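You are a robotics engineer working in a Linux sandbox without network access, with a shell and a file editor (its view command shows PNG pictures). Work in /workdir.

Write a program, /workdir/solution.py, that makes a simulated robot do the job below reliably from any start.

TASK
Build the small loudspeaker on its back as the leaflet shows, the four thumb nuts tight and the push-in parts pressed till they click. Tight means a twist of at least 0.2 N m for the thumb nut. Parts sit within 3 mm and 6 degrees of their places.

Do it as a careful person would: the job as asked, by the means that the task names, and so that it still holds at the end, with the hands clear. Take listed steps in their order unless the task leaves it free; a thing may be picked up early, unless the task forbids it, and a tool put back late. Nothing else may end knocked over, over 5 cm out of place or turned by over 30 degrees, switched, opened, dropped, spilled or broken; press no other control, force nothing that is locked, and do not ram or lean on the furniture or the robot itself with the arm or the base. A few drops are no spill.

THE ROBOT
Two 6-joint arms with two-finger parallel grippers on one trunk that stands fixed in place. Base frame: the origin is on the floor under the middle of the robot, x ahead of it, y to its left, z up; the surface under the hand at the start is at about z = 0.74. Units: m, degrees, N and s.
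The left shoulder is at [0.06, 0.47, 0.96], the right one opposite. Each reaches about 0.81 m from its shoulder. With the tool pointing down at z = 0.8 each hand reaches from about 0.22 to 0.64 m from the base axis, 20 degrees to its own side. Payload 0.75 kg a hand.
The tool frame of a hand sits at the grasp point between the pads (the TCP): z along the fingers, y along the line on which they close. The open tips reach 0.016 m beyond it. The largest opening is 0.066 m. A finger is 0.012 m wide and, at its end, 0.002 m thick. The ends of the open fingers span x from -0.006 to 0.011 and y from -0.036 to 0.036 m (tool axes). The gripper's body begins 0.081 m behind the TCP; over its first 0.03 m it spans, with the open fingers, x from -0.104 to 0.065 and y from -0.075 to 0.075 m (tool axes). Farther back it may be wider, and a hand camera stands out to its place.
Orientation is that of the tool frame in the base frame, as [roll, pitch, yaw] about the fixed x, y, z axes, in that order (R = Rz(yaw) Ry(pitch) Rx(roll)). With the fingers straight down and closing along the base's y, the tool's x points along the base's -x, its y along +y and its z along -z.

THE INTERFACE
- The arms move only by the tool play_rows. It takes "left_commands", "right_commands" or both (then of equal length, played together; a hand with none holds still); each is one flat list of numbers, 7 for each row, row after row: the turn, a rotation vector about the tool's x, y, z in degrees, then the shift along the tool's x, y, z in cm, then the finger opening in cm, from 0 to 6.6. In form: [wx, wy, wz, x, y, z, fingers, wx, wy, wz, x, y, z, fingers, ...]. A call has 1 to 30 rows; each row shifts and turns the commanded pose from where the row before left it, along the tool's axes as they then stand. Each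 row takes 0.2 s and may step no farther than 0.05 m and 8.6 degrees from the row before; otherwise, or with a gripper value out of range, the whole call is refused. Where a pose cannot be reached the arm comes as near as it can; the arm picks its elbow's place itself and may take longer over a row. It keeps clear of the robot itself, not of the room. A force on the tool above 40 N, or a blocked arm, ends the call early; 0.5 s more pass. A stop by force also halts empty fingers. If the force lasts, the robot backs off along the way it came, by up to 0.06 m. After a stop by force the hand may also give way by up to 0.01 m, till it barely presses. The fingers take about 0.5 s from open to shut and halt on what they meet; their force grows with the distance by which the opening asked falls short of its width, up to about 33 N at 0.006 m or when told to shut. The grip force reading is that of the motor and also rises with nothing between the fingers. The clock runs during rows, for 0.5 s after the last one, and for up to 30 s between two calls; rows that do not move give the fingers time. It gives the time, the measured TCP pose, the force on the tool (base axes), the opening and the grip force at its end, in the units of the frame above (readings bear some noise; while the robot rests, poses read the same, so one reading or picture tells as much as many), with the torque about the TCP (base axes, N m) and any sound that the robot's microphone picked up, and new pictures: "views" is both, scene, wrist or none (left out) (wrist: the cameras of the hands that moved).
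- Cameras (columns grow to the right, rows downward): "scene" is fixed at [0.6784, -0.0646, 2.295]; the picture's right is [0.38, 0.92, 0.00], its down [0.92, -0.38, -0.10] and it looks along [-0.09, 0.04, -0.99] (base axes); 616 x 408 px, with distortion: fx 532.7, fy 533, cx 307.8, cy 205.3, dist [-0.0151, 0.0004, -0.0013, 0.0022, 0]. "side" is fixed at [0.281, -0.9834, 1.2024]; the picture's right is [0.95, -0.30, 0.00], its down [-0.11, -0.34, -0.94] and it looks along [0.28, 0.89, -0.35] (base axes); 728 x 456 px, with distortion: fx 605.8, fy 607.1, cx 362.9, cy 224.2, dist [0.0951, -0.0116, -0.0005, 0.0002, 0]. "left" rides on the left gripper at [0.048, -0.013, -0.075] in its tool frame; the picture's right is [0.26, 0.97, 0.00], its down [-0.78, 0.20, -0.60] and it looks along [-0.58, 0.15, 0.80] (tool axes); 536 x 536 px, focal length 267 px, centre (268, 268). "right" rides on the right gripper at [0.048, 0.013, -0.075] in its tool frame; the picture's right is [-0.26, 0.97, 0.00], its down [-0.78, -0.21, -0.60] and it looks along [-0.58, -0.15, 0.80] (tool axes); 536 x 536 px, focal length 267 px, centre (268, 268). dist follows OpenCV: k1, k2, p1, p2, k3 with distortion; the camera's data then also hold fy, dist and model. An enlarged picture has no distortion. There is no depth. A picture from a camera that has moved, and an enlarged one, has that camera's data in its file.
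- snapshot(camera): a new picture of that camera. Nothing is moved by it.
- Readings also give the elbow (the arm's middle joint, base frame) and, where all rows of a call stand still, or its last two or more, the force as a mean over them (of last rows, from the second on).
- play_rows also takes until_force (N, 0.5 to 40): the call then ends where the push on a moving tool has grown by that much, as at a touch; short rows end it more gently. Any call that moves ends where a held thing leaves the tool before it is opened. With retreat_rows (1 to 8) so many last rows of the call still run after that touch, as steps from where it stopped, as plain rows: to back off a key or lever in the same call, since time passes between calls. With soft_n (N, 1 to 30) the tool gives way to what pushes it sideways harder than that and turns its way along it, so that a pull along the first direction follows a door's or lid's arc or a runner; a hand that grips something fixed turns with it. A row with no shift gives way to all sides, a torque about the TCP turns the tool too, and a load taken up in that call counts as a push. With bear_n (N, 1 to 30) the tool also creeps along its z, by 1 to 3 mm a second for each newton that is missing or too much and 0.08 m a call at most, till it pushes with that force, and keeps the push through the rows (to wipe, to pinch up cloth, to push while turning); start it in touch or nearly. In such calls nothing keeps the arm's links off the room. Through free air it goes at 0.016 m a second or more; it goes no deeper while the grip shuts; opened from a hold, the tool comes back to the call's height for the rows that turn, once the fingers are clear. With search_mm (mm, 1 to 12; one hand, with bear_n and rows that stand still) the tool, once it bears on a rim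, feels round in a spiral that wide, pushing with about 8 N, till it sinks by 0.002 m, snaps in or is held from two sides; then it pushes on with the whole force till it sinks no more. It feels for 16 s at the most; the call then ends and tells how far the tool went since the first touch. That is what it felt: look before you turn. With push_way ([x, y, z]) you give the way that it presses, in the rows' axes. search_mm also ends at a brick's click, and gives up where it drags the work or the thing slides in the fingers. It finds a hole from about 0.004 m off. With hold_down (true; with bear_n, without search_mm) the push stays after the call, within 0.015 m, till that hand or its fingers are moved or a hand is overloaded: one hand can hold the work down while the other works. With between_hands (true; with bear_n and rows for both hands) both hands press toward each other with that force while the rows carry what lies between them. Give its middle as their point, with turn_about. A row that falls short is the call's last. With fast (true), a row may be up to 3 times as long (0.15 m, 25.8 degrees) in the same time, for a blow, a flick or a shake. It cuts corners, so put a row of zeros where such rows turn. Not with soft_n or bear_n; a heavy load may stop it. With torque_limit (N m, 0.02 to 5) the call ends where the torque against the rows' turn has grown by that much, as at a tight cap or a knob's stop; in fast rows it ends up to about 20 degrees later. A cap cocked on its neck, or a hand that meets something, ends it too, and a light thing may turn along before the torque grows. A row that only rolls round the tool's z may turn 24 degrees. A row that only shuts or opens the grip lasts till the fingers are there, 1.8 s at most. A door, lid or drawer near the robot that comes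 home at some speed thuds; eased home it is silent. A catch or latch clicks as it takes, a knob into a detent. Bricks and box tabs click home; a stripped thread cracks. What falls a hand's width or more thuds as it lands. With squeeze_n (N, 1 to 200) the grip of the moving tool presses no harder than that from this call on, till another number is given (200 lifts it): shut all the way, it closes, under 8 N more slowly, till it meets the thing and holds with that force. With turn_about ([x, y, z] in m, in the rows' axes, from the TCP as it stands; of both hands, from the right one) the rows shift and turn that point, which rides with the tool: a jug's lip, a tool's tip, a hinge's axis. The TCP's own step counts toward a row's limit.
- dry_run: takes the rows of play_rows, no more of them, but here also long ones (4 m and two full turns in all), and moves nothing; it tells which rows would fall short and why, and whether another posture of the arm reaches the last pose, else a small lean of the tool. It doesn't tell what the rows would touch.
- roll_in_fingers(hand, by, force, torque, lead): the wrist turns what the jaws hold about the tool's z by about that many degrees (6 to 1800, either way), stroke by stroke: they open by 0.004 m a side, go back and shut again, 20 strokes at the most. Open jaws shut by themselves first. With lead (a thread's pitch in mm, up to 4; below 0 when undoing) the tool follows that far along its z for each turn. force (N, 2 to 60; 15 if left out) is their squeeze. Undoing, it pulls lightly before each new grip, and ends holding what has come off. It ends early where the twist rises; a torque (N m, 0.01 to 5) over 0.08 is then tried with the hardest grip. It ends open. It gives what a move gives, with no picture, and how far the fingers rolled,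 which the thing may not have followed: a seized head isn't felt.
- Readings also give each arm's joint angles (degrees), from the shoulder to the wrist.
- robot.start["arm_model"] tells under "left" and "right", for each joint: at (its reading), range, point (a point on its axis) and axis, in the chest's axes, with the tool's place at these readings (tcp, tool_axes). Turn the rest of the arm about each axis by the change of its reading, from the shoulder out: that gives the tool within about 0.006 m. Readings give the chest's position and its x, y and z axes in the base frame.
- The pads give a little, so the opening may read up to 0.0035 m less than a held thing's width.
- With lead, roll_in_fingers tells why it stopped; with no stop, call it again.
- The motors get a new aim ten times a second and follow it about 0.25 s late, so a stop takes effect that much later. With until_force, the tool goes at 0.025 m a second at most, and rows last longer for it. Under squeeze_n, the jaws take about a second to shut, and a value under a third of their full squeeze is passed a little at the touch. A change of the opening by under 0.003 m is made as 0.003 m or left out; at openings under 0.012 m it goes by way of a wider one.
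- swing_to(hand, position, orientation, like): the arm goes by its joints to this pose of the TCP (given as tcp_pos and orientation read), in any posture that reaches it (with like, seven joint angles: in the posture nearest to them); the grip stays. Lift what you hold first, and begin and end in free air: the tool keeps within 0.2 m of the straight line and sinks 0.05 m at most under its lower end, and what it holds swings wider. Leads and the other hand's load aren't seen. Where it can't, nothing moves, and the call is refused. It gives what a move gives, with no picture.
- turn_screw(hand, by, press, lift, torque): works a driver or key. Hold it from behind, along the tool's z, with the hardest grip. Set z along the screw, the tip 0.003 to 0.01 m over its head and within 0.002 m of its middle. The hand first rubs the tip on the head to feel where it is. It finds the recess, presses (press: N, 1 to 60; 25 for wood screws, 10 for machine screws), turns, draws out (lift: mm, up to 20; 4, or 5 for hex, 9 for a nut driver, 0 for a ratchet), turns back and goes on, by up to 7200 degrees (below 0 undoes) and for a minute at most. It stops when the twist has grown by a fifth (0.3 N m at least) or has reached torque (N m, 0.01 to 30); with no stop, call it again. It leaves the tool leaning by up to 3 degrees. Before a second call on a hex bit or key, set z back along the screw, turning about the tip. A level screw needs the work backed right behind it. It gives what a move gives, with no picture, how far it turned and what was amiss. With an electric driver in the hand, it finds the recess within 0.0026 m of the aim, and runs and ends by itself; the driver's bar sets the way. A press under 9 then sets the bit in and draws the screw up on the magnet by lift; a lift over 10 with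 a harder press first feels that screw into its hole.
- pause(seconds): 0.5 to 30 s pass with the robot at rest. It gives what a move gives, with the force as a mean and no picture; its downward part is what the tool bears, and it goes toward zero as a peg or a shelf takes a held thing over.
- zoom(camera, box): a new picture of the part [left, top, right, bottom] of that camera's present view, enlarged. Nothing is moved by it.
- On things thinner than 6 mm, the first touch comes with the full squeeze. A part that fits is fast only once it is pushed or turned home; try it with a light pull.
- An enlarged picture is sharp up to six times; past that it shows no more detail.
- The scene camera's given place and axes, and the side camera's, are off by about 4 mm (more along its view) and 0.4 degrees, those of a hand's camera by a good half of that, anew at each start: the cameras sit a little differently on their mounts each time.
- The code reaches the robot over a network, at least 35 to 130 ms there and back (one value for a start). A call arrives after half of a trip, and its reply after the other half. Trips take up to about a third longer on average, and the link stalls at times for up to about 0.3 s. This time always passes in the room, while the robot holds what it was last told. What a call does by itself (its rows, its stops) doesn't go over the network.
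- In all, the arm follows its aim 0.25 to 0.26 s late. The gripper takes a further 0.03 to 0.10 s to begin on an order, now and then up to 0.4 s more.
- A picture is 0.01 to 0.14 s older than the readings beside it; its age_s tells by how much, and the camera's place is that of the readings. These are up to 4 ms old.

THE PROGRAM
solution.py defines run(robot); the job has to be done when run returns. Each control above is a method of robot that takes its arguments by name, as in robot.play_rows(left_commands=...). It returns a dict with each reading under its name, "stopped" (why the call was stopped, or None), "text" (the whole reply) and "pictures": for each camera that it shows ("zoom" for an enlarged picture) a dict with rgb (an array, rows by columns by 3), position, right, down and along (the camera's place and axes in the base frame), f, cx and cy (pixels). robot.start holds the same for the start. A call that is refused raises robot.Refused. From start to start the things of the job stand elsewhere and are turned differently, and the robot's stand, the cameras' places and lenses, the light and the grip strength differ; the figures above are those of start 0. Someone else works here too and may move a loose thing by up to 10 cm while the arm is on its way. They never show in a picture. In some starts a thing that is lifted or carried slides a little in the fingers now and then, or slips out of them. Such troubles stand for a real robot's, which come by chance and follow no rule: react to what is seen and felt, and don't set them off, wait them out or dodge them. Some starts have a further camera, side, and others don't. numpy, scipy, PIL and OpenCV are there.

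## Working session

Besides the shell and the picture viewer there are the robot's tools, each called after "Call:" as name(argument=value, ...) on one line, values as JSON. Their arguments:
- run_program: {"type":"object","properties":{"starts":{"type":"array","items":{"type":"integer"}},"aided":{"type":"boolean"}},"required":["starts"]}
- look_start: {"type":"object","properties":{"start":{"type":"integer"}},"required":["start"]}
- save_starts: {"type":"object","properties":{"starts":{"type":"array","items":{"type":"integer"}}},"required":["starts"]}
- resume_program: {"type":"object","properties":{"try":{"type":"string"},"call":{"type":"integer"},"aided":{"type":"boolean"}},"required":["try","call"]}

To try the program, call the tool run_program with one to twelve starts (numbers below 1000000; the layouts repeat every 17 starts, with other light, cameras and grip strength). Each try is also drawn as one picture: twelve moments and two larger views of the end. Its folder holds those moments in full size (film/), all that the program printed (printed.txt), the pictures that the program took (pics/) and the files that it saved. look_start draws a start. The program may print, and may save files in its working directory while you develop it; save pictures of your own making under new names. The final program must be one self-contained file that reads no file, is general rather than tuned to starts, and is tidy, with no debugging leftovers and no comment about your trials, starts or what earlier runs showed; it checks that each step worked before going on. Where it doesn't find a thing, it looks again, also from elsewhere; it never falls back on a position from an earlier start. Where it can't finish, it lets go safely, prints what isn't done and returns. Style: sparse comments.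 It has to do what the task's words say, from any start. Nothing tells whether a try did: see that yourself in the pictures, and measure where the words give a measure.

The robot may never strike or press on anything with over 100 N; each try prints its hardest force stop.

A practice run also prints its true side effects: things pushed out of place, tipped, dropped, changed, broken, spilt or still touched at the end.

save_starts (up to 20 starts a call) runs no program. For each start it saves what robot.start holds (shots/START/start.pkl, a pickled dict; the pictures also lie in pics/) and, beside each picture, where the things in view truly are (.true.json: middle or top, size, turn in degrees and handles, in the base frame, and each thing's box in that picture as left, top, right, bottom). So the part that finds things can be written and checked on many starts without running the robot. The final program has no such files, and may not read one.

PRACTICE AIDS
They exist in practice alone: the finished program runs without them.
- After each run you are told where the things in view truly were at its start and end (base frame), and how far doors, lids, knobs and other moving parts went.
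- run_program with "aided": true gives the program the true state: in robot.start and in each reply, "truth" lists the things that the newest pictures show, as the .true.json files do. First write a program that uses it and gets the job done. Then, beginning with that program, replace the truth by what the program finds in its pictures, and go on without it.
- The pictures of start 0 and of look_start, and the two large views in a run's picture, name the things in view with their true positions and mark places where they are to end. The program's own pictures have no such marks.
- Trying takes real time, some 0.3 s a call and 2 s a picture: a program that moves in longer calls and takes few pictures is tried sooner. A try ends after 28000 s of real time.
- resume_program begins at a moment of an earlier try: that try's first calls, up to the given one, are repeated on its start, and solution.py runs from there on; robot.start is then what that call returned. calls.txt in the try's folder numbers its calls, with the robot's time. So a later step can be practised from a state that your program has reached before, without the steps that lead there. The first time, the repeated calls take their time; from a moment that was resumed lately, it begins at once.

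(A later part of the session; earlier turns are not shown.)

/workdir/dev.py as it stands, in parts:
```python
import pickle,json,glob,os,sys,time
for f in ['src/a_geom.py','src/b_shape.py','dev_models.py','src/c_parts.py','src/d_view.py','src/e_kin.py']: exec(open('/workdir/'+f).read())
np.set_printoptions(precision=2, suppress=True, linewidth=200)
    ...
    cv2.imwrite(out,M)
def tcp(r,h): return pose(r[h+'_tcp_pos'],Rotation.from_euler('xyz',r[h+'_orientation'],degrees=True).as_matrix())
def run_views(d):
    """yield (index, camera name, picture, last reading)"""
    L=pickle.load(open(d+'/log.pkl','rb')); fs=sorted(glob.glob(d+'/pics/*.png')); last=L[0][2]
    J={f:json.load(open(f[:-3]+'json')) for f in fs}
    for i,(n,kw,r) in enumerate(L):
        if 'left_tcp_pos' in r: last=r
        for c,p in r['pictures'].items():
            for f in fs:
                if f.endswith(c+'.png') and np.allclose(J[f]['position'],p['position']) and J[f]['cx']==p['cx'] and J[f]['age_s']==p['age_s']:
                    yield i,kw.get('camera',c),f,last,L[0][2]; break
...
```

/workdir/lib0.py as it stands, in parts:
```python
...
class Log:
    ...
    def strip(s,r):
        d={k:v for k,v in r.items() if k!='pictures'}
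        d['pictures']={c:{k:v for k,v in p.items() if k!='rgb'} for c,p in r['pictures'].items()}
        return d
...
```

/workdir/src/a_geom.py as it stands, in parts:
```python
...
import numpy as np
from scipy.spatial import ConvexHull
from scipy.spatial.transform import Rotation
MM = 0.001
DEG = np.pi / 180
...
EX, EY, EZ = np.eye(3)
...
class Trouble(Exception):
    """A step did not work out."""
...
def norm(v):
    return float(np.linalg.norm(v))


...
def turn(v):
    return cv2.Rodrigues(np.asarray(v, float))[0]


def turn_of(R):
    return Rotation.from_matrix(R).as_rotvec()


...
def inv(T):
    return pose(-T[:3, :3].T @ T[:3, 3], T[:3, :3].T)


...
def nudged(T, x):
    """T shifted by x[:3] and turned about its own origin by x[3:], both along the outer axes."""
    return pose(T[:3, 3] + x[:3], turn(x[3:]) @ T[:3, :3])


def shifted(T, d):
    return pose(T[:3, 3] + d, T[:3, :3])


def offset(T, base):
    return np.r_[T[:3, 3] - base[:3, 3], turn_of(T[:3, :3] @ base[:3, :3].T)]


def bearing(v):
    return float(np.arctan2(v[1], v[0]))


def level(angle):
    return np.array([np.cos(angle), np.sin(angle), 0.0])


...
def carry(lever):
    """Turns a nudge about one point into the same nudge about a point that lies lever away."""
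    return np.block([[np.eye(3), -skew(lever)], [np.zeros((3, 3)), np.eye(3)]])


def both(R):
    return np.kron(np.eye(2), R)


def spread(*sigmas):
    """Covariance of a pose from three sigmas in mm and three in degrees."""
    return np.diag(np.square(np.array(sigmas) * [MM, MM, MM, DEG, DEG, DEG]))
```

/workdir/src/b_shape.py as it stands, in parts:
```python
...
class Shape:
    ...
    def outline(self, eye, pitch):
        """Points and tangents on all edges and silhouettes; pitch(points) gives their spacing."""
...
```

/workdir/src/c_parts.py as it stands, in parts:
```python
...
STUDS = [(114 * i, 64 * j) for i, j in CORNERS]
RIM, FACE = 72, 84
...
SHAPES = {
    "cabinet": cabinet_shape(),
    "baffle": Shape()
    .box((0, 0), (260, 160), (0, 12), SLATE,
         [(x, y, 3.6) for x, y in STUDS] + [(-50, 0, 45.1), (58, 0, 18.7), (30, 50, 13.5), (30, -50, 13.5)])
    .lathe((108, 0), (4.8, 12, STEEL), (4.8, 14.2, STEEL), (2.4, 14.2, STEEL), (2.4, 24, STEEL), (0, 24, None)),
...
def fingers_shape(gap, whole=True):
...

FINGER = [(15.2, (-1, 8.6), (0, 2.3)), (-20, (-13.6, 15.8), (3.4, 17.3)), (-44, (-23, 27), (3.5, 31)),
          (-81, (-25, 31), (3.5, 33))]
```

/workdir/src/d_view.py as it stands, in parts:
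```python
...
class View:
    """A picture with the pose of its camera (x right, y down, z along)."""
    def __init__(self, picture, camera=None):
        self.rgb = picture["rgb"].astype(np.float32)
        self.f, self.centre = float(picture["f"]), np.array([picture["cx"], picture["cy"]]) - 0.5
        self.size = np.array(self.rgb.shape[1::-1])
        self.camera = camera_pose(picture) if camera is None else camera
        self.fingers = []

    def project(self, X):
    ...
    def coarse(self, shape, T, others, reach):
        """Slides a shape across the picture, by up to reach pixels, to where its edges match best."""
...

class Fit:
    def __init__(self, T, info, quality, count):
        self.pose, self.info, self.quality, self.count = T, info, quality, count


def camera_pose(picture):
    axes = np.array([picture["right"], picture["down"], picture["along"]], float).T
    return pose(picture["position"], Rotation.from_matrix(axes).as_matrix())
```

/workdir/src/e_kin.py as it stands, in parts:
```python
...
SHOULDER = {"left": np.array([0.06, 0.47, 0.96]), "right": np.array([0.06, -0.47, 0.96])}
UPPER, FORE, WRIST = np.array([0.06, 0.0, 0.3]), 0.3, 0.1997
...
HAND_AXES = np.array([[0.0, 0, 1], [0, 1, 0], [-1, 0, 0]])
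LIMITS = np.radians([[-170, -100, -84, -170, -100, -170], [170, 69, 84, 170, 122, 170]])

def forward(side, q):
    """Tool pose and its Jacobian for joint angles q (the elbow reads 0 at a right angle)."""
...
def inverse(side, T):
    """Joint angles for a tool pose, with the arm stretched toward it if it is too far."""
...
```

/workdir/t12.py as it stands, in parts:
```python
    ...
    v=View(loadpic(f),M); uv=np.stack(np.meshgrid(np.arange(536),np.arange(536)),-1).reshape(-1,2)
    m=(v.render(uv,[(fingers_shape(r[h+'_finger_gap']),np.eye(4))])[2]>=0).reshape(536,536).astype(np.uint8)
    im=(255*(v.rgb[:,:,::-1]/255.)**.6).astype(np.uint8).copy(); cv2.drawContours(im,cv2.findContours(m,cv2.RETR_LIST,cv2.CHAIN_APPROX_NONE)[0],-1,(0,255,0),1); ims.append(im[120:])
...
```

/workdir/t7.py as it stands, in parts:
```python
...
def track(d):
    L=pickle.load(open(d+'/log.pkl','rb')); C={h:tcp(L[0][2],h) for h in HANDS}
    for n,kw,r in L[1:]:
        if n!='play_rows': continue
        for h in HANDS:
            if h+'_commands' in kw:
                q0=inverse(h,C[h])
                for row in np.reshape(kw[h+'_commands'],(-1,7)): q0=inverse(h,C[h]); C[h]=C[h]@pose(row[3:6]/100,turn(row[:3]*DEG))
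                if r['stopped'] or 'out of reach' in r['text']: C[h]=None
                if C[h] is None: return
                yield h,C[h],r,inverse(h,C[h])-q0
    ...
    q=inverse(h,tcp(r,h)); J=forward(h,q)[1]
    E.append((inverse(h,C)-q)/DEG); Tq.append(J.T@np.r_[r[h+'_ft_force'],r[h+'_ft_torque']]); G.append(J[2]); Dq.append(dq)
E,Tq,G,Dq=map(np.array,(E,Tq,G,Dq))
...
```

View /tmp/m.png

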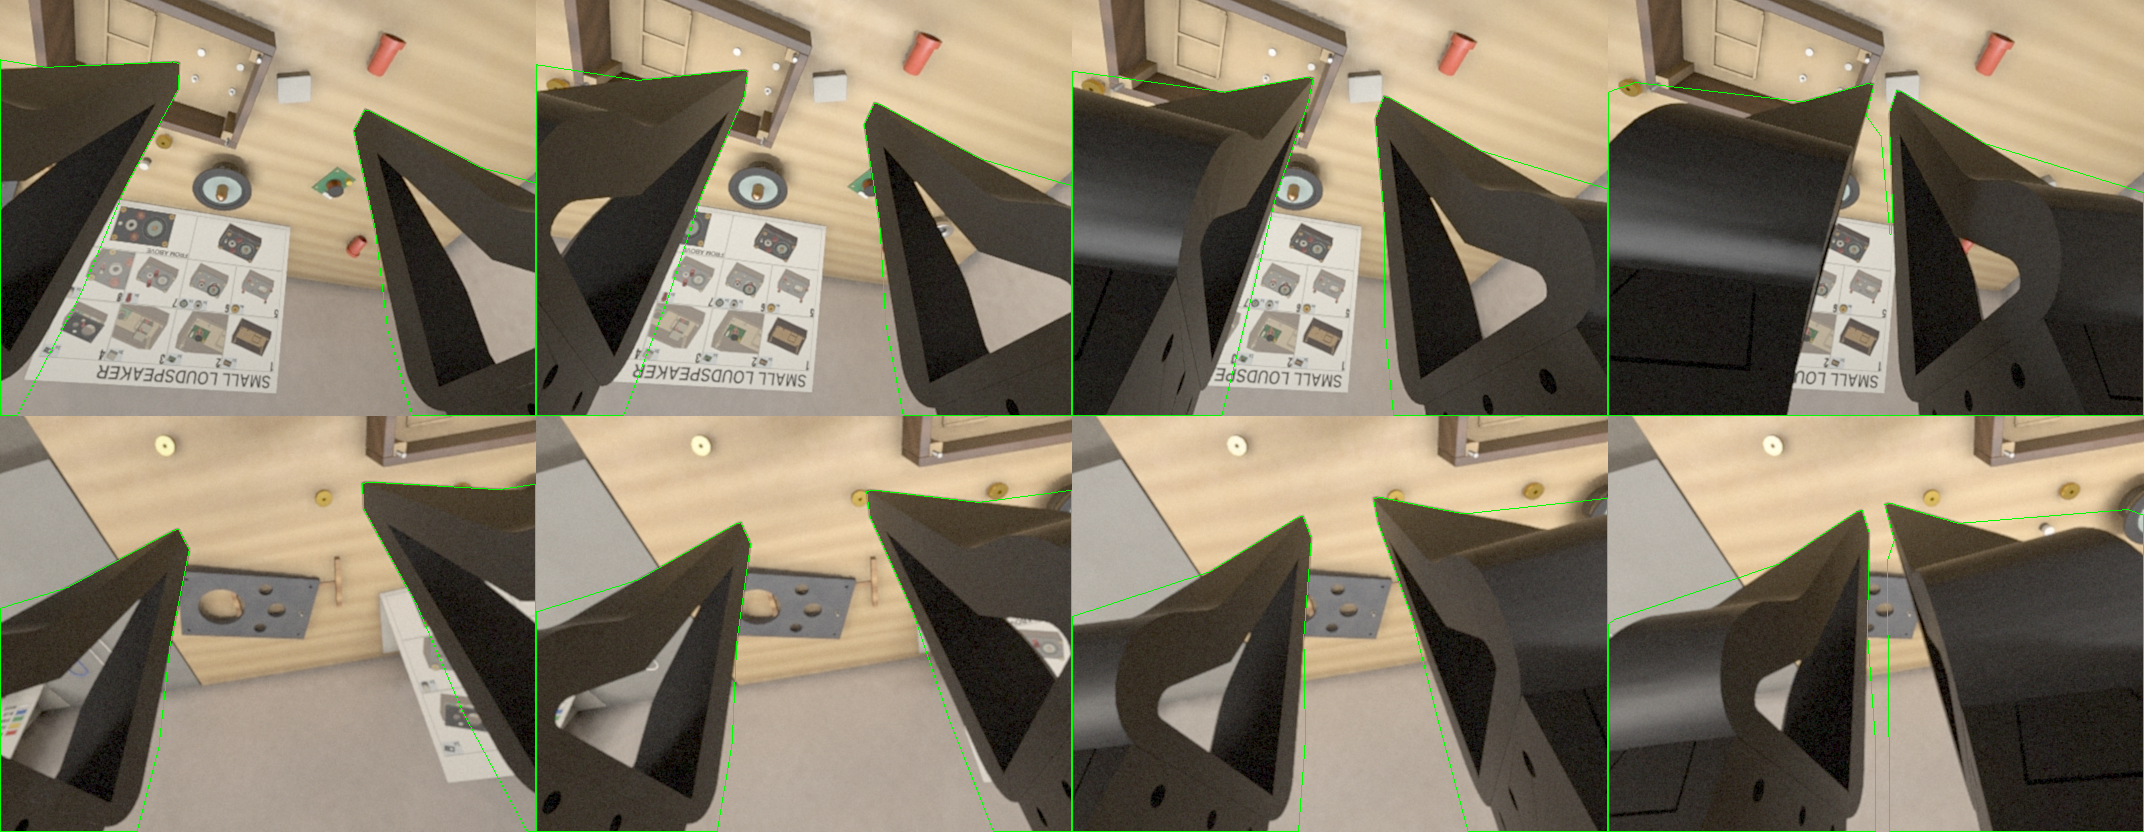

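```bash
cd /workdir && python3 - <<'EOF'
s=open('src/c_parts.py').read()
s=s.replace("(-44, (-23, 27), (3.5, 31)),\n          (-81, (-25, 31), (3.5, 33))]","(-44, (-22, 24), (5.3, 29)),\n          (-81, (-25, 29), (7, 33))]")
s+='''CLOUDS = {kind: shape.outline(EZ, lambda _: 0.015)[0] for kind, shape in SHAPES.items()}
BODY = np.array([p for xs, ys, zs in [((-25, 0, 30), range(-75, 76, 15), (-81,)),
                                      ((45, 65), (-25, -8, 8, 25), (-66, -85, -105)),
                                      ((-45, -65, -88, -110), (-24, 0, 24), (-100, -125))]
                 for p in itertools.product(xs, ys, zs)]) * MM
FINGER_CLOUD = fingers_shape(0).outline(EZ, lambda _: 0.009)[0]


def hand_cloud(gap):
    return np.vstack([BODY, FINGER_CLOUD + np.sign(FINGER_CLOUD[:, 1:2] + 1e-9) * EY * gap / 2])


class Grip:
    """Where the pads meet a part (mm), along which line they close (None: any), and how wide and hard."""

    def __init__(self, point, heading, width, squeeze, final=True):
        self.point, self.heading, self.width = np.array(point) * MM, heading, width * MM
        self.opening, self.squeeze, self.final = min(self.width + 0.02, 0.066), squeeze, final


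PAD = np.array([2.5, 0, 8.5]) * MM
GRIPS = {
    "cabinet": [Grip((x, 74.2 * k, 56), 90, 11.6, 200) for x in (-70, 0, 70) for k in (-1, 1)]
    + [Grip((124.2 * k, 0, 56), 0, 11.6, 200) for k in (-1, 1)],
    "board": [Grip((0, 0, 16), heading, 29.4, 25) for heading in (90, 65, 115)],
    "block": [Grip((0, 0, 17), 0, 49.4, 8), Grip((0, 0, 17), 90, 40.4, 8, False)],
    "baffle": [Grip((17.2, 0, 7), 0, 44.2, 200)],
    "nut": [Grip((0, 0, 10), None, 26.8, 25)],
    "woofer": [Grip((0, 0, 53), None, 21.6, 200)],
    "tweeter": [Grip((0, 0, 30), None, 50, 200)],
    "vent": [Grip((0, 0, 51), None, 34, 200), Grip((0, 0, 29), None, 26.2, 25, False)],
    "knob": [Grip((0, 0, 14), None, 16.2, 200)],
}
# In the leaflet's order: where each part's foot goes, in the cabinet's frame (mm).
SEATS = [("board", (72, 0, 17)), ("block", (-50, -23.75, 10.3)), ("block", (-50, 23.75, 10.3)),
         ("baffle", (0, 0, RIM)), *(("nut", (*STUDS[k], FACE)) for k in (0, 3, 1, 2)),
         ("tweeter", (58, 0, FACE - 21.5)), ("woofer", (-50, 0, FACE - 44.5)),
         ("vent", (30, -50, FACE - 42.3)), ("vent", (30, 50, FACE - 42.3)), ("knob", (108, 0, FACE + 2.2))]
# Height of each part's foot when it first meets the work (mm).
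FIRST_TOUCH = {"board": 24.4, "block": 15.8, "baffle": 91, "nut": 91, "tweeter": FACE, "woofer": FACE - 36,
               "vent": FACE, "knob": RIM + 24}


class Part:
    def __init__(self, kind, T):
        self.kind, self.pose, self.shape, self.cloud = kind, T, SHAPES[kind], CLOUDS[kind]
        self.seat = None

    @property
    def place(self):
        return self.pose[:3, 3]

    @property
    def upright(self):
        return self.pose[2, 2] > 0.9

    @property
    def round(self):
        return not self.shape.boxes
'''
open('src/c_parts.py','w').write(s)
s=open('src/e_kin.py').read()
s=s.replace("LIMITS = np.radians([[-170, -100, -84, -170, -100, -170], [170, 69, 84, 170, 122, 170]])","LIMITS = np.radians([[-150, -60, -60, -100, 15, -166], [150, 68, 70, 100, 120, 166]])")
open('src/e_kin.py','w').write(s)
EOF
cat > src/f_arm.py <<'EOF'


class Arm:
    """One arm. Its methods take and give true poses; the errors of its readings are in offsets and mount."""

    # Every descent starts with the joints set off like this, so that their friction always acts the same way.
    PRELOAD = np.radians([0.6, 0, -2.2, 1.2, 2.2, 1.5])

    def __init__(self, robot, side):
        self.robot, self.side, self.shoulder = robot, side, SHOULDER[side]
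        self.take(robot.start)
        self.command = self.reading
        self.mount = self.stated_mount = inv(self.reading) @ camera_pose(robot.start["pictures"][side])
        self.offsets, self.lead = np.zeros(6), np.radians([-0.1, 0, 0.5, -0.2, -0.4, -0.2])
        self.opening, self.load, self.hold, self.parked = 0.066, None, None, False

    def take(self, reply):
        turned = Rotation.from_euler("xyz", reply[self.side + "_orientation"], degrees=True)
        self.reading = pose(reply[self.side + "_tcp_pos"], turned.as_matrix())
        self.gap, self.text = reply[self.side + "_finger_gap"], reply["text"].lower()
        log("call", self.side, reply["time_s"], self.reading[:3, 3] * 1000, self.gap * 1000, reply[self.side + "_ft_force"], reply["text"].split("time_s")[0].strip(), *[v for k, v in reply.items() if "sound" in k])  #D
        if reply["stopped"]:
            self.command = self.reading
        return reply["stopped"]

    @property
    def pose(self):
        return forward(self.side, inverse(self.side, self.reading) + self.offsets)[0]

    def joints(self, T):
        return inverse(self.side, T) - self.offsets

    def radius(self, p):
        return np.linalg.norm((p - self.shoulder)[..., :2], axis=-1)

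    def strain(self, T):
        """How awkward a tool pose is for this arm; infinite where it is out of range."""
        q = self.joints(T)
        if (q < LIMITS[0]).any() or (q > LIMITS[1]).any() or self.radius(T[:3, 3] - WRIST * T[:3, 2]) < 0.25:
            return np.inf
        q = q / DEG
        return (min(0, q[2] + 35) / 35) ** 2 + (q[3] / 90) ** 2 + (max(0, abs(q[5]) - 110) / 100) ** 2

    def drawn_in(self, T):
        """The pose itself, or one nearer to the shoulder where it is too far."""
        w = T[:3, 3] - WRIST * T[:3, 2] - self.shoulder
        excess = norm(w[:2]) - np.sqrt(0.596 ** 2 - w[2] ** 2)
        return shifted(T, -level(bearing(w)) * max(excess, 0))

    def play(self, *legs, **options):
        """Moves the commanded pose through legs of (pose, metres a row)."""
        rows = []
        for goal, step in legs:
            spin, shift = turn_of(self.command[:3, :3].T @ goal[:3, :3]), goal[:3, 3] - self.command[:3, 3]
            n = int(max(norm(shift) / step, norm(spin) / min(8 * DEG, 5 * step))) + 1
            rows += [[*spin / n / DEG, *shift / n * 100 @ self.command[:3, :3] @ turn(spin * k / n)] for k in range(n)]
            self.command = goal
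        for first in range(0, len(rows), 30):
            self.send(rows[first:first + 30], **options)

    def send(self, rows, **options):
        flat = [float(x) for row in rows for x in (*row, self.opening * 100)]
        if self.take(self.robot.play_rows(**{self.side + "_commands": flat}, **options)):
            raise Trouble(f"the {self.side} arm was stopped")

    def stay(self, rows=1, **options):
        self.send([[0] * 6] * rows, **options)

    def set_fingers(self, opening, squeeze=200):
        self.opening = float(np.clip(opening, 0, 0.066))
        self.stay(squeeze_n=squeeze)

    def aim(self, T):
        return forward(self.side, self.joints(T) + self.lead)[0]

    def swing(self, T):
        q, sign = self.joints(T), -1 if self.side == "left" else 1
        self.command, self.parked = forward(self.side, q)[0], False
        like = np.insert(q / DEG * (sign, 1, 1, sign, 1, sign) + (0, 0, 90, 0, 0, 0), 2, 0)
        angles = Rotation.from_matrix(self.command[:3, :3]).as_euler("xyz", degrees=True)
        if self.take(self.robot.swing_to(hand=self.side, position=self.command[:3, 3].tolist(),
                                         orientation=angles.tolist(), like=like.tolist())):
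            raise Trouble(f"the {self.side} arm was stopped")

    def rise(self, height):
        """Lifts the tool straight up by at least this much."""
        goal = self.reading[2, 3] + height
        for _ in range(3):
            missing = goal - self.reading[2, 3]
            if missing > 0.002:
                slack = max(0, self.reading[2, 3] - self.command[2, 3] + 0.018)
                self.play((self.drawn_in(shifted(self.command, EZ * (missing + slack))), 0.025))

    def descend(self, T, height=0.035, free=True):
        """Comes down to a pose from above; in free air it also learns by how much the joints trail."""
        goal = self.aim(T)
        top = forward(self.side, inverse(self.side, self.drawn_in(shifted(goal, EZ * height))) + self.PRELOAD)[0]
        self.play((top, 0.03), (shifted(goal, EZ * 0.4 * height), 0.012), (goal, 0.006))
        miss = offset(self.pose, T)
        if free:
            self.lead = np.clip(inverse(self.side, self.command) - inverse(self.side, self.reading), -3 * DEG, 3 * DEG)
        log("descend miss", miss[:3] * 1000, miss[3:] / DEG, "lead", self.lead / DEG)  #D
        return miss

    def sink(self, depth, step=0.004):
        self.play((shifted(self.command, -EZ * depth), step))

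    def look(self):
        picture = self.robot.snapshot(camera=self.side)["pictures"][self.side]
        self.reading = camera_pose(picture) @ inv(self.stated_mount)
        view = View(picture)
        self.place_view(view)
        return view

    def place_view(self, view):
        view.arm, view.camera, view.fingers = self, self.pose @ self.mount, [(fingers_shape(self.gap), self.pose)]


class Calibration:
    """A Kalman filter over both arms' joint offsets and camera mounts, the scene camera and the work."""

    SLOTS = {"left": (slice(0, 6), slice(6, 12)), "right": (slice(12, 18), slice(18, 24))}
    SCENE, WORK = slice(24, 30), slice(30, 36)

    def __init__(self, arms):
        self.arms, self.scene, self.work = arms, np.zeros(6), np.eye(4)
        arm = [np.diag(np.square(np.radians([1.5, 1, 1, 3, 1.5, 3]))), spread(2, 2, 2.5, 0.25, 0.25, 0.25)]
        self.cov = block_diag(*arm, *arm, spread(4, 4, 8, 0.4, 0.4, 0.4), spread(0, 0, 0.3, 0.05, 0.05, 0))

    def loosen(self, shift, twist):
        self.cov[self.WORK, self.WORK] += spread(shift, shift, 0, 0, 0, twist)

    def sensitivity(self, view, point):
        """How a thing at this point seems to move in a view with each of the errors."""
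        H, from_camera = np.zeros((6, len(self.cov))), carry(point - view.camera[:3, 3])
        if view.arm is None:
            H[:, self.SCENE] = -from_camera
        else:
            tool, J = forward(view.arm.side, inverse(view.arm.side, view.arm.pose))
            joints, mount = self.SLOTS[view.arm.side]
            H[:, joints], H[:, mount] = -carry(point - tool[:3, 3]) @ J, -from_camera @ both(tool[:3, :3])
        return H

    def doubt(self, view, point):
        H = self.sensitivity(view, point)
        return H @ self.cov @ H.T

    def learn(self, view, shape, T, H, noise, others, least):
        """Fits a shape that is expected at T and corrects the errors; gives its pose in the corrected view."""
        S = H @ self.cov @ H.T + noise
        fit = view.find(shape, T, S, others, least)
        if fit.quality < least:
            return None
        gain = self.cov @ H.T
        change = gain @ np.linalg.solve(S, offset(fit.pose, T))
        self.cov += np.diag((0.04 * change) ** 2) - gain @ np.linalg.solve(np.eye(6) + fit.info @ S, fit.info) @ gain.T
        self.cov = (self.cov + self.cov.T) / 2
        seen = inv(view.camera) @ fit.pose
        for arm in self.arms:
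            joints, mount = self.SLOTS[arm.side]
            arm.offsets, arm.mount = arm.offsets + change[joints], nudged(arm.mount, change[mount])
        self.scene, self.work = self.scene + change[self.SCENE], nudged(self.work, change[self.WORK])
        if view.arm is None:
            view.camera = nudged(view.camera, change[self.SCENE])
        else:
            view.arm.place_view(view)
            log("offsets", view.arm.side, view.arm.offsets / DEG, offset(view.arm.mount, view.arm.stated_mount)[:3] * 1000, "innov", offset(fit.pose, T)[:3] * 1000, offset(fit.pose, T)[3:] / DEG)  #D
        return view.camera @ seen

    def see_work(self, view, shape, others, least=0.6):
        H = self.sensitivity(view, self.work[:3, 3])
        H[:, self.WORK] = np.eye(6)
        return self.learn(view, shape, self.work, H, spread(0.8, 0.8, 0.8, 0.25, 0.25, 0.25), others, least)

    def see_fingers(self, arm):
        view = arm.look()
        H, view.fingers = self.sensitivity(view, arm.pose[:3, 3]), []
        H[:, self.SLOTS[arm.side][0]] = 0
        noise = spread(0.3, 0.2, 0.3, 0.05, 0.05, 0.05)
        return self.learn(view, fingers_shape(arm.gap, False), arm.pose, H, noise, (), 0.85) is not None
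EOF
python3 - <<'EOF'
s=open('/workdir/src/a_geom.py').read()
s=s.replace("from scipy.spatial import ConvexHull","from scipy.linalg import block_diag\nfrom scipy.spatial import ConvexHull")
open('/workdir/src/a_geom.py','w').write(s)
s=open('/workdir/src/d_view.py').read()
s=s.replace("        self.fingers = []\n","        self.arm, self.fingers = None, []\n        self.key = picture['position'], picture['age_s'], picture['cx']  #D\n")
s=s.replace('''

class Fit:''','''
    def find(self, shape, prior, cov, others=(), least=0.6):
        """Like fit, but searches as widely as the covariance asks."""
        reach = 3 * np.sqrt(np.linalg.eigvalsh(cov[:3, :3])[-1]) * self.f / norm(prior[:3, 3] - self.camera[:3, 3])
        fit = self.fit(shape, prior, cov, others) if reach < 12 else Fit(prior, None, 0.0, 0)
        if fit.quality < max(least, 0.8):
            twist = min(np.sqrt(cov[5, 5]), 10 * DEG)
            steps = int(twist / DEG / 1.5 + 0.5) if shape.boxes or prior[2, 2] < 0.9 else 0
            starts = [self.coarse(shape, nudged(prior, np.r_[0, 0, 0, 0, 0, a]), others, np.clip(reach, 15, 90))
                      for a in np.linspace(-2 * twist, 2 * twist, 2 * min(steps, 3) + 1) * (steps > 0)]
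            for start, _ in sorted(starts, key=lambda s: -s[1])[:2]:
                fit = max(fit, self.fit(shape, prior, cov, others, start), key=lambda f: f.quality)
        log_fit(self, shape, prior, fit, others)  #D
        return fit


class Fit:''')
open('/workdir/src/d_view.py','w').write(s)
EOF
```

```text
(no output)
```

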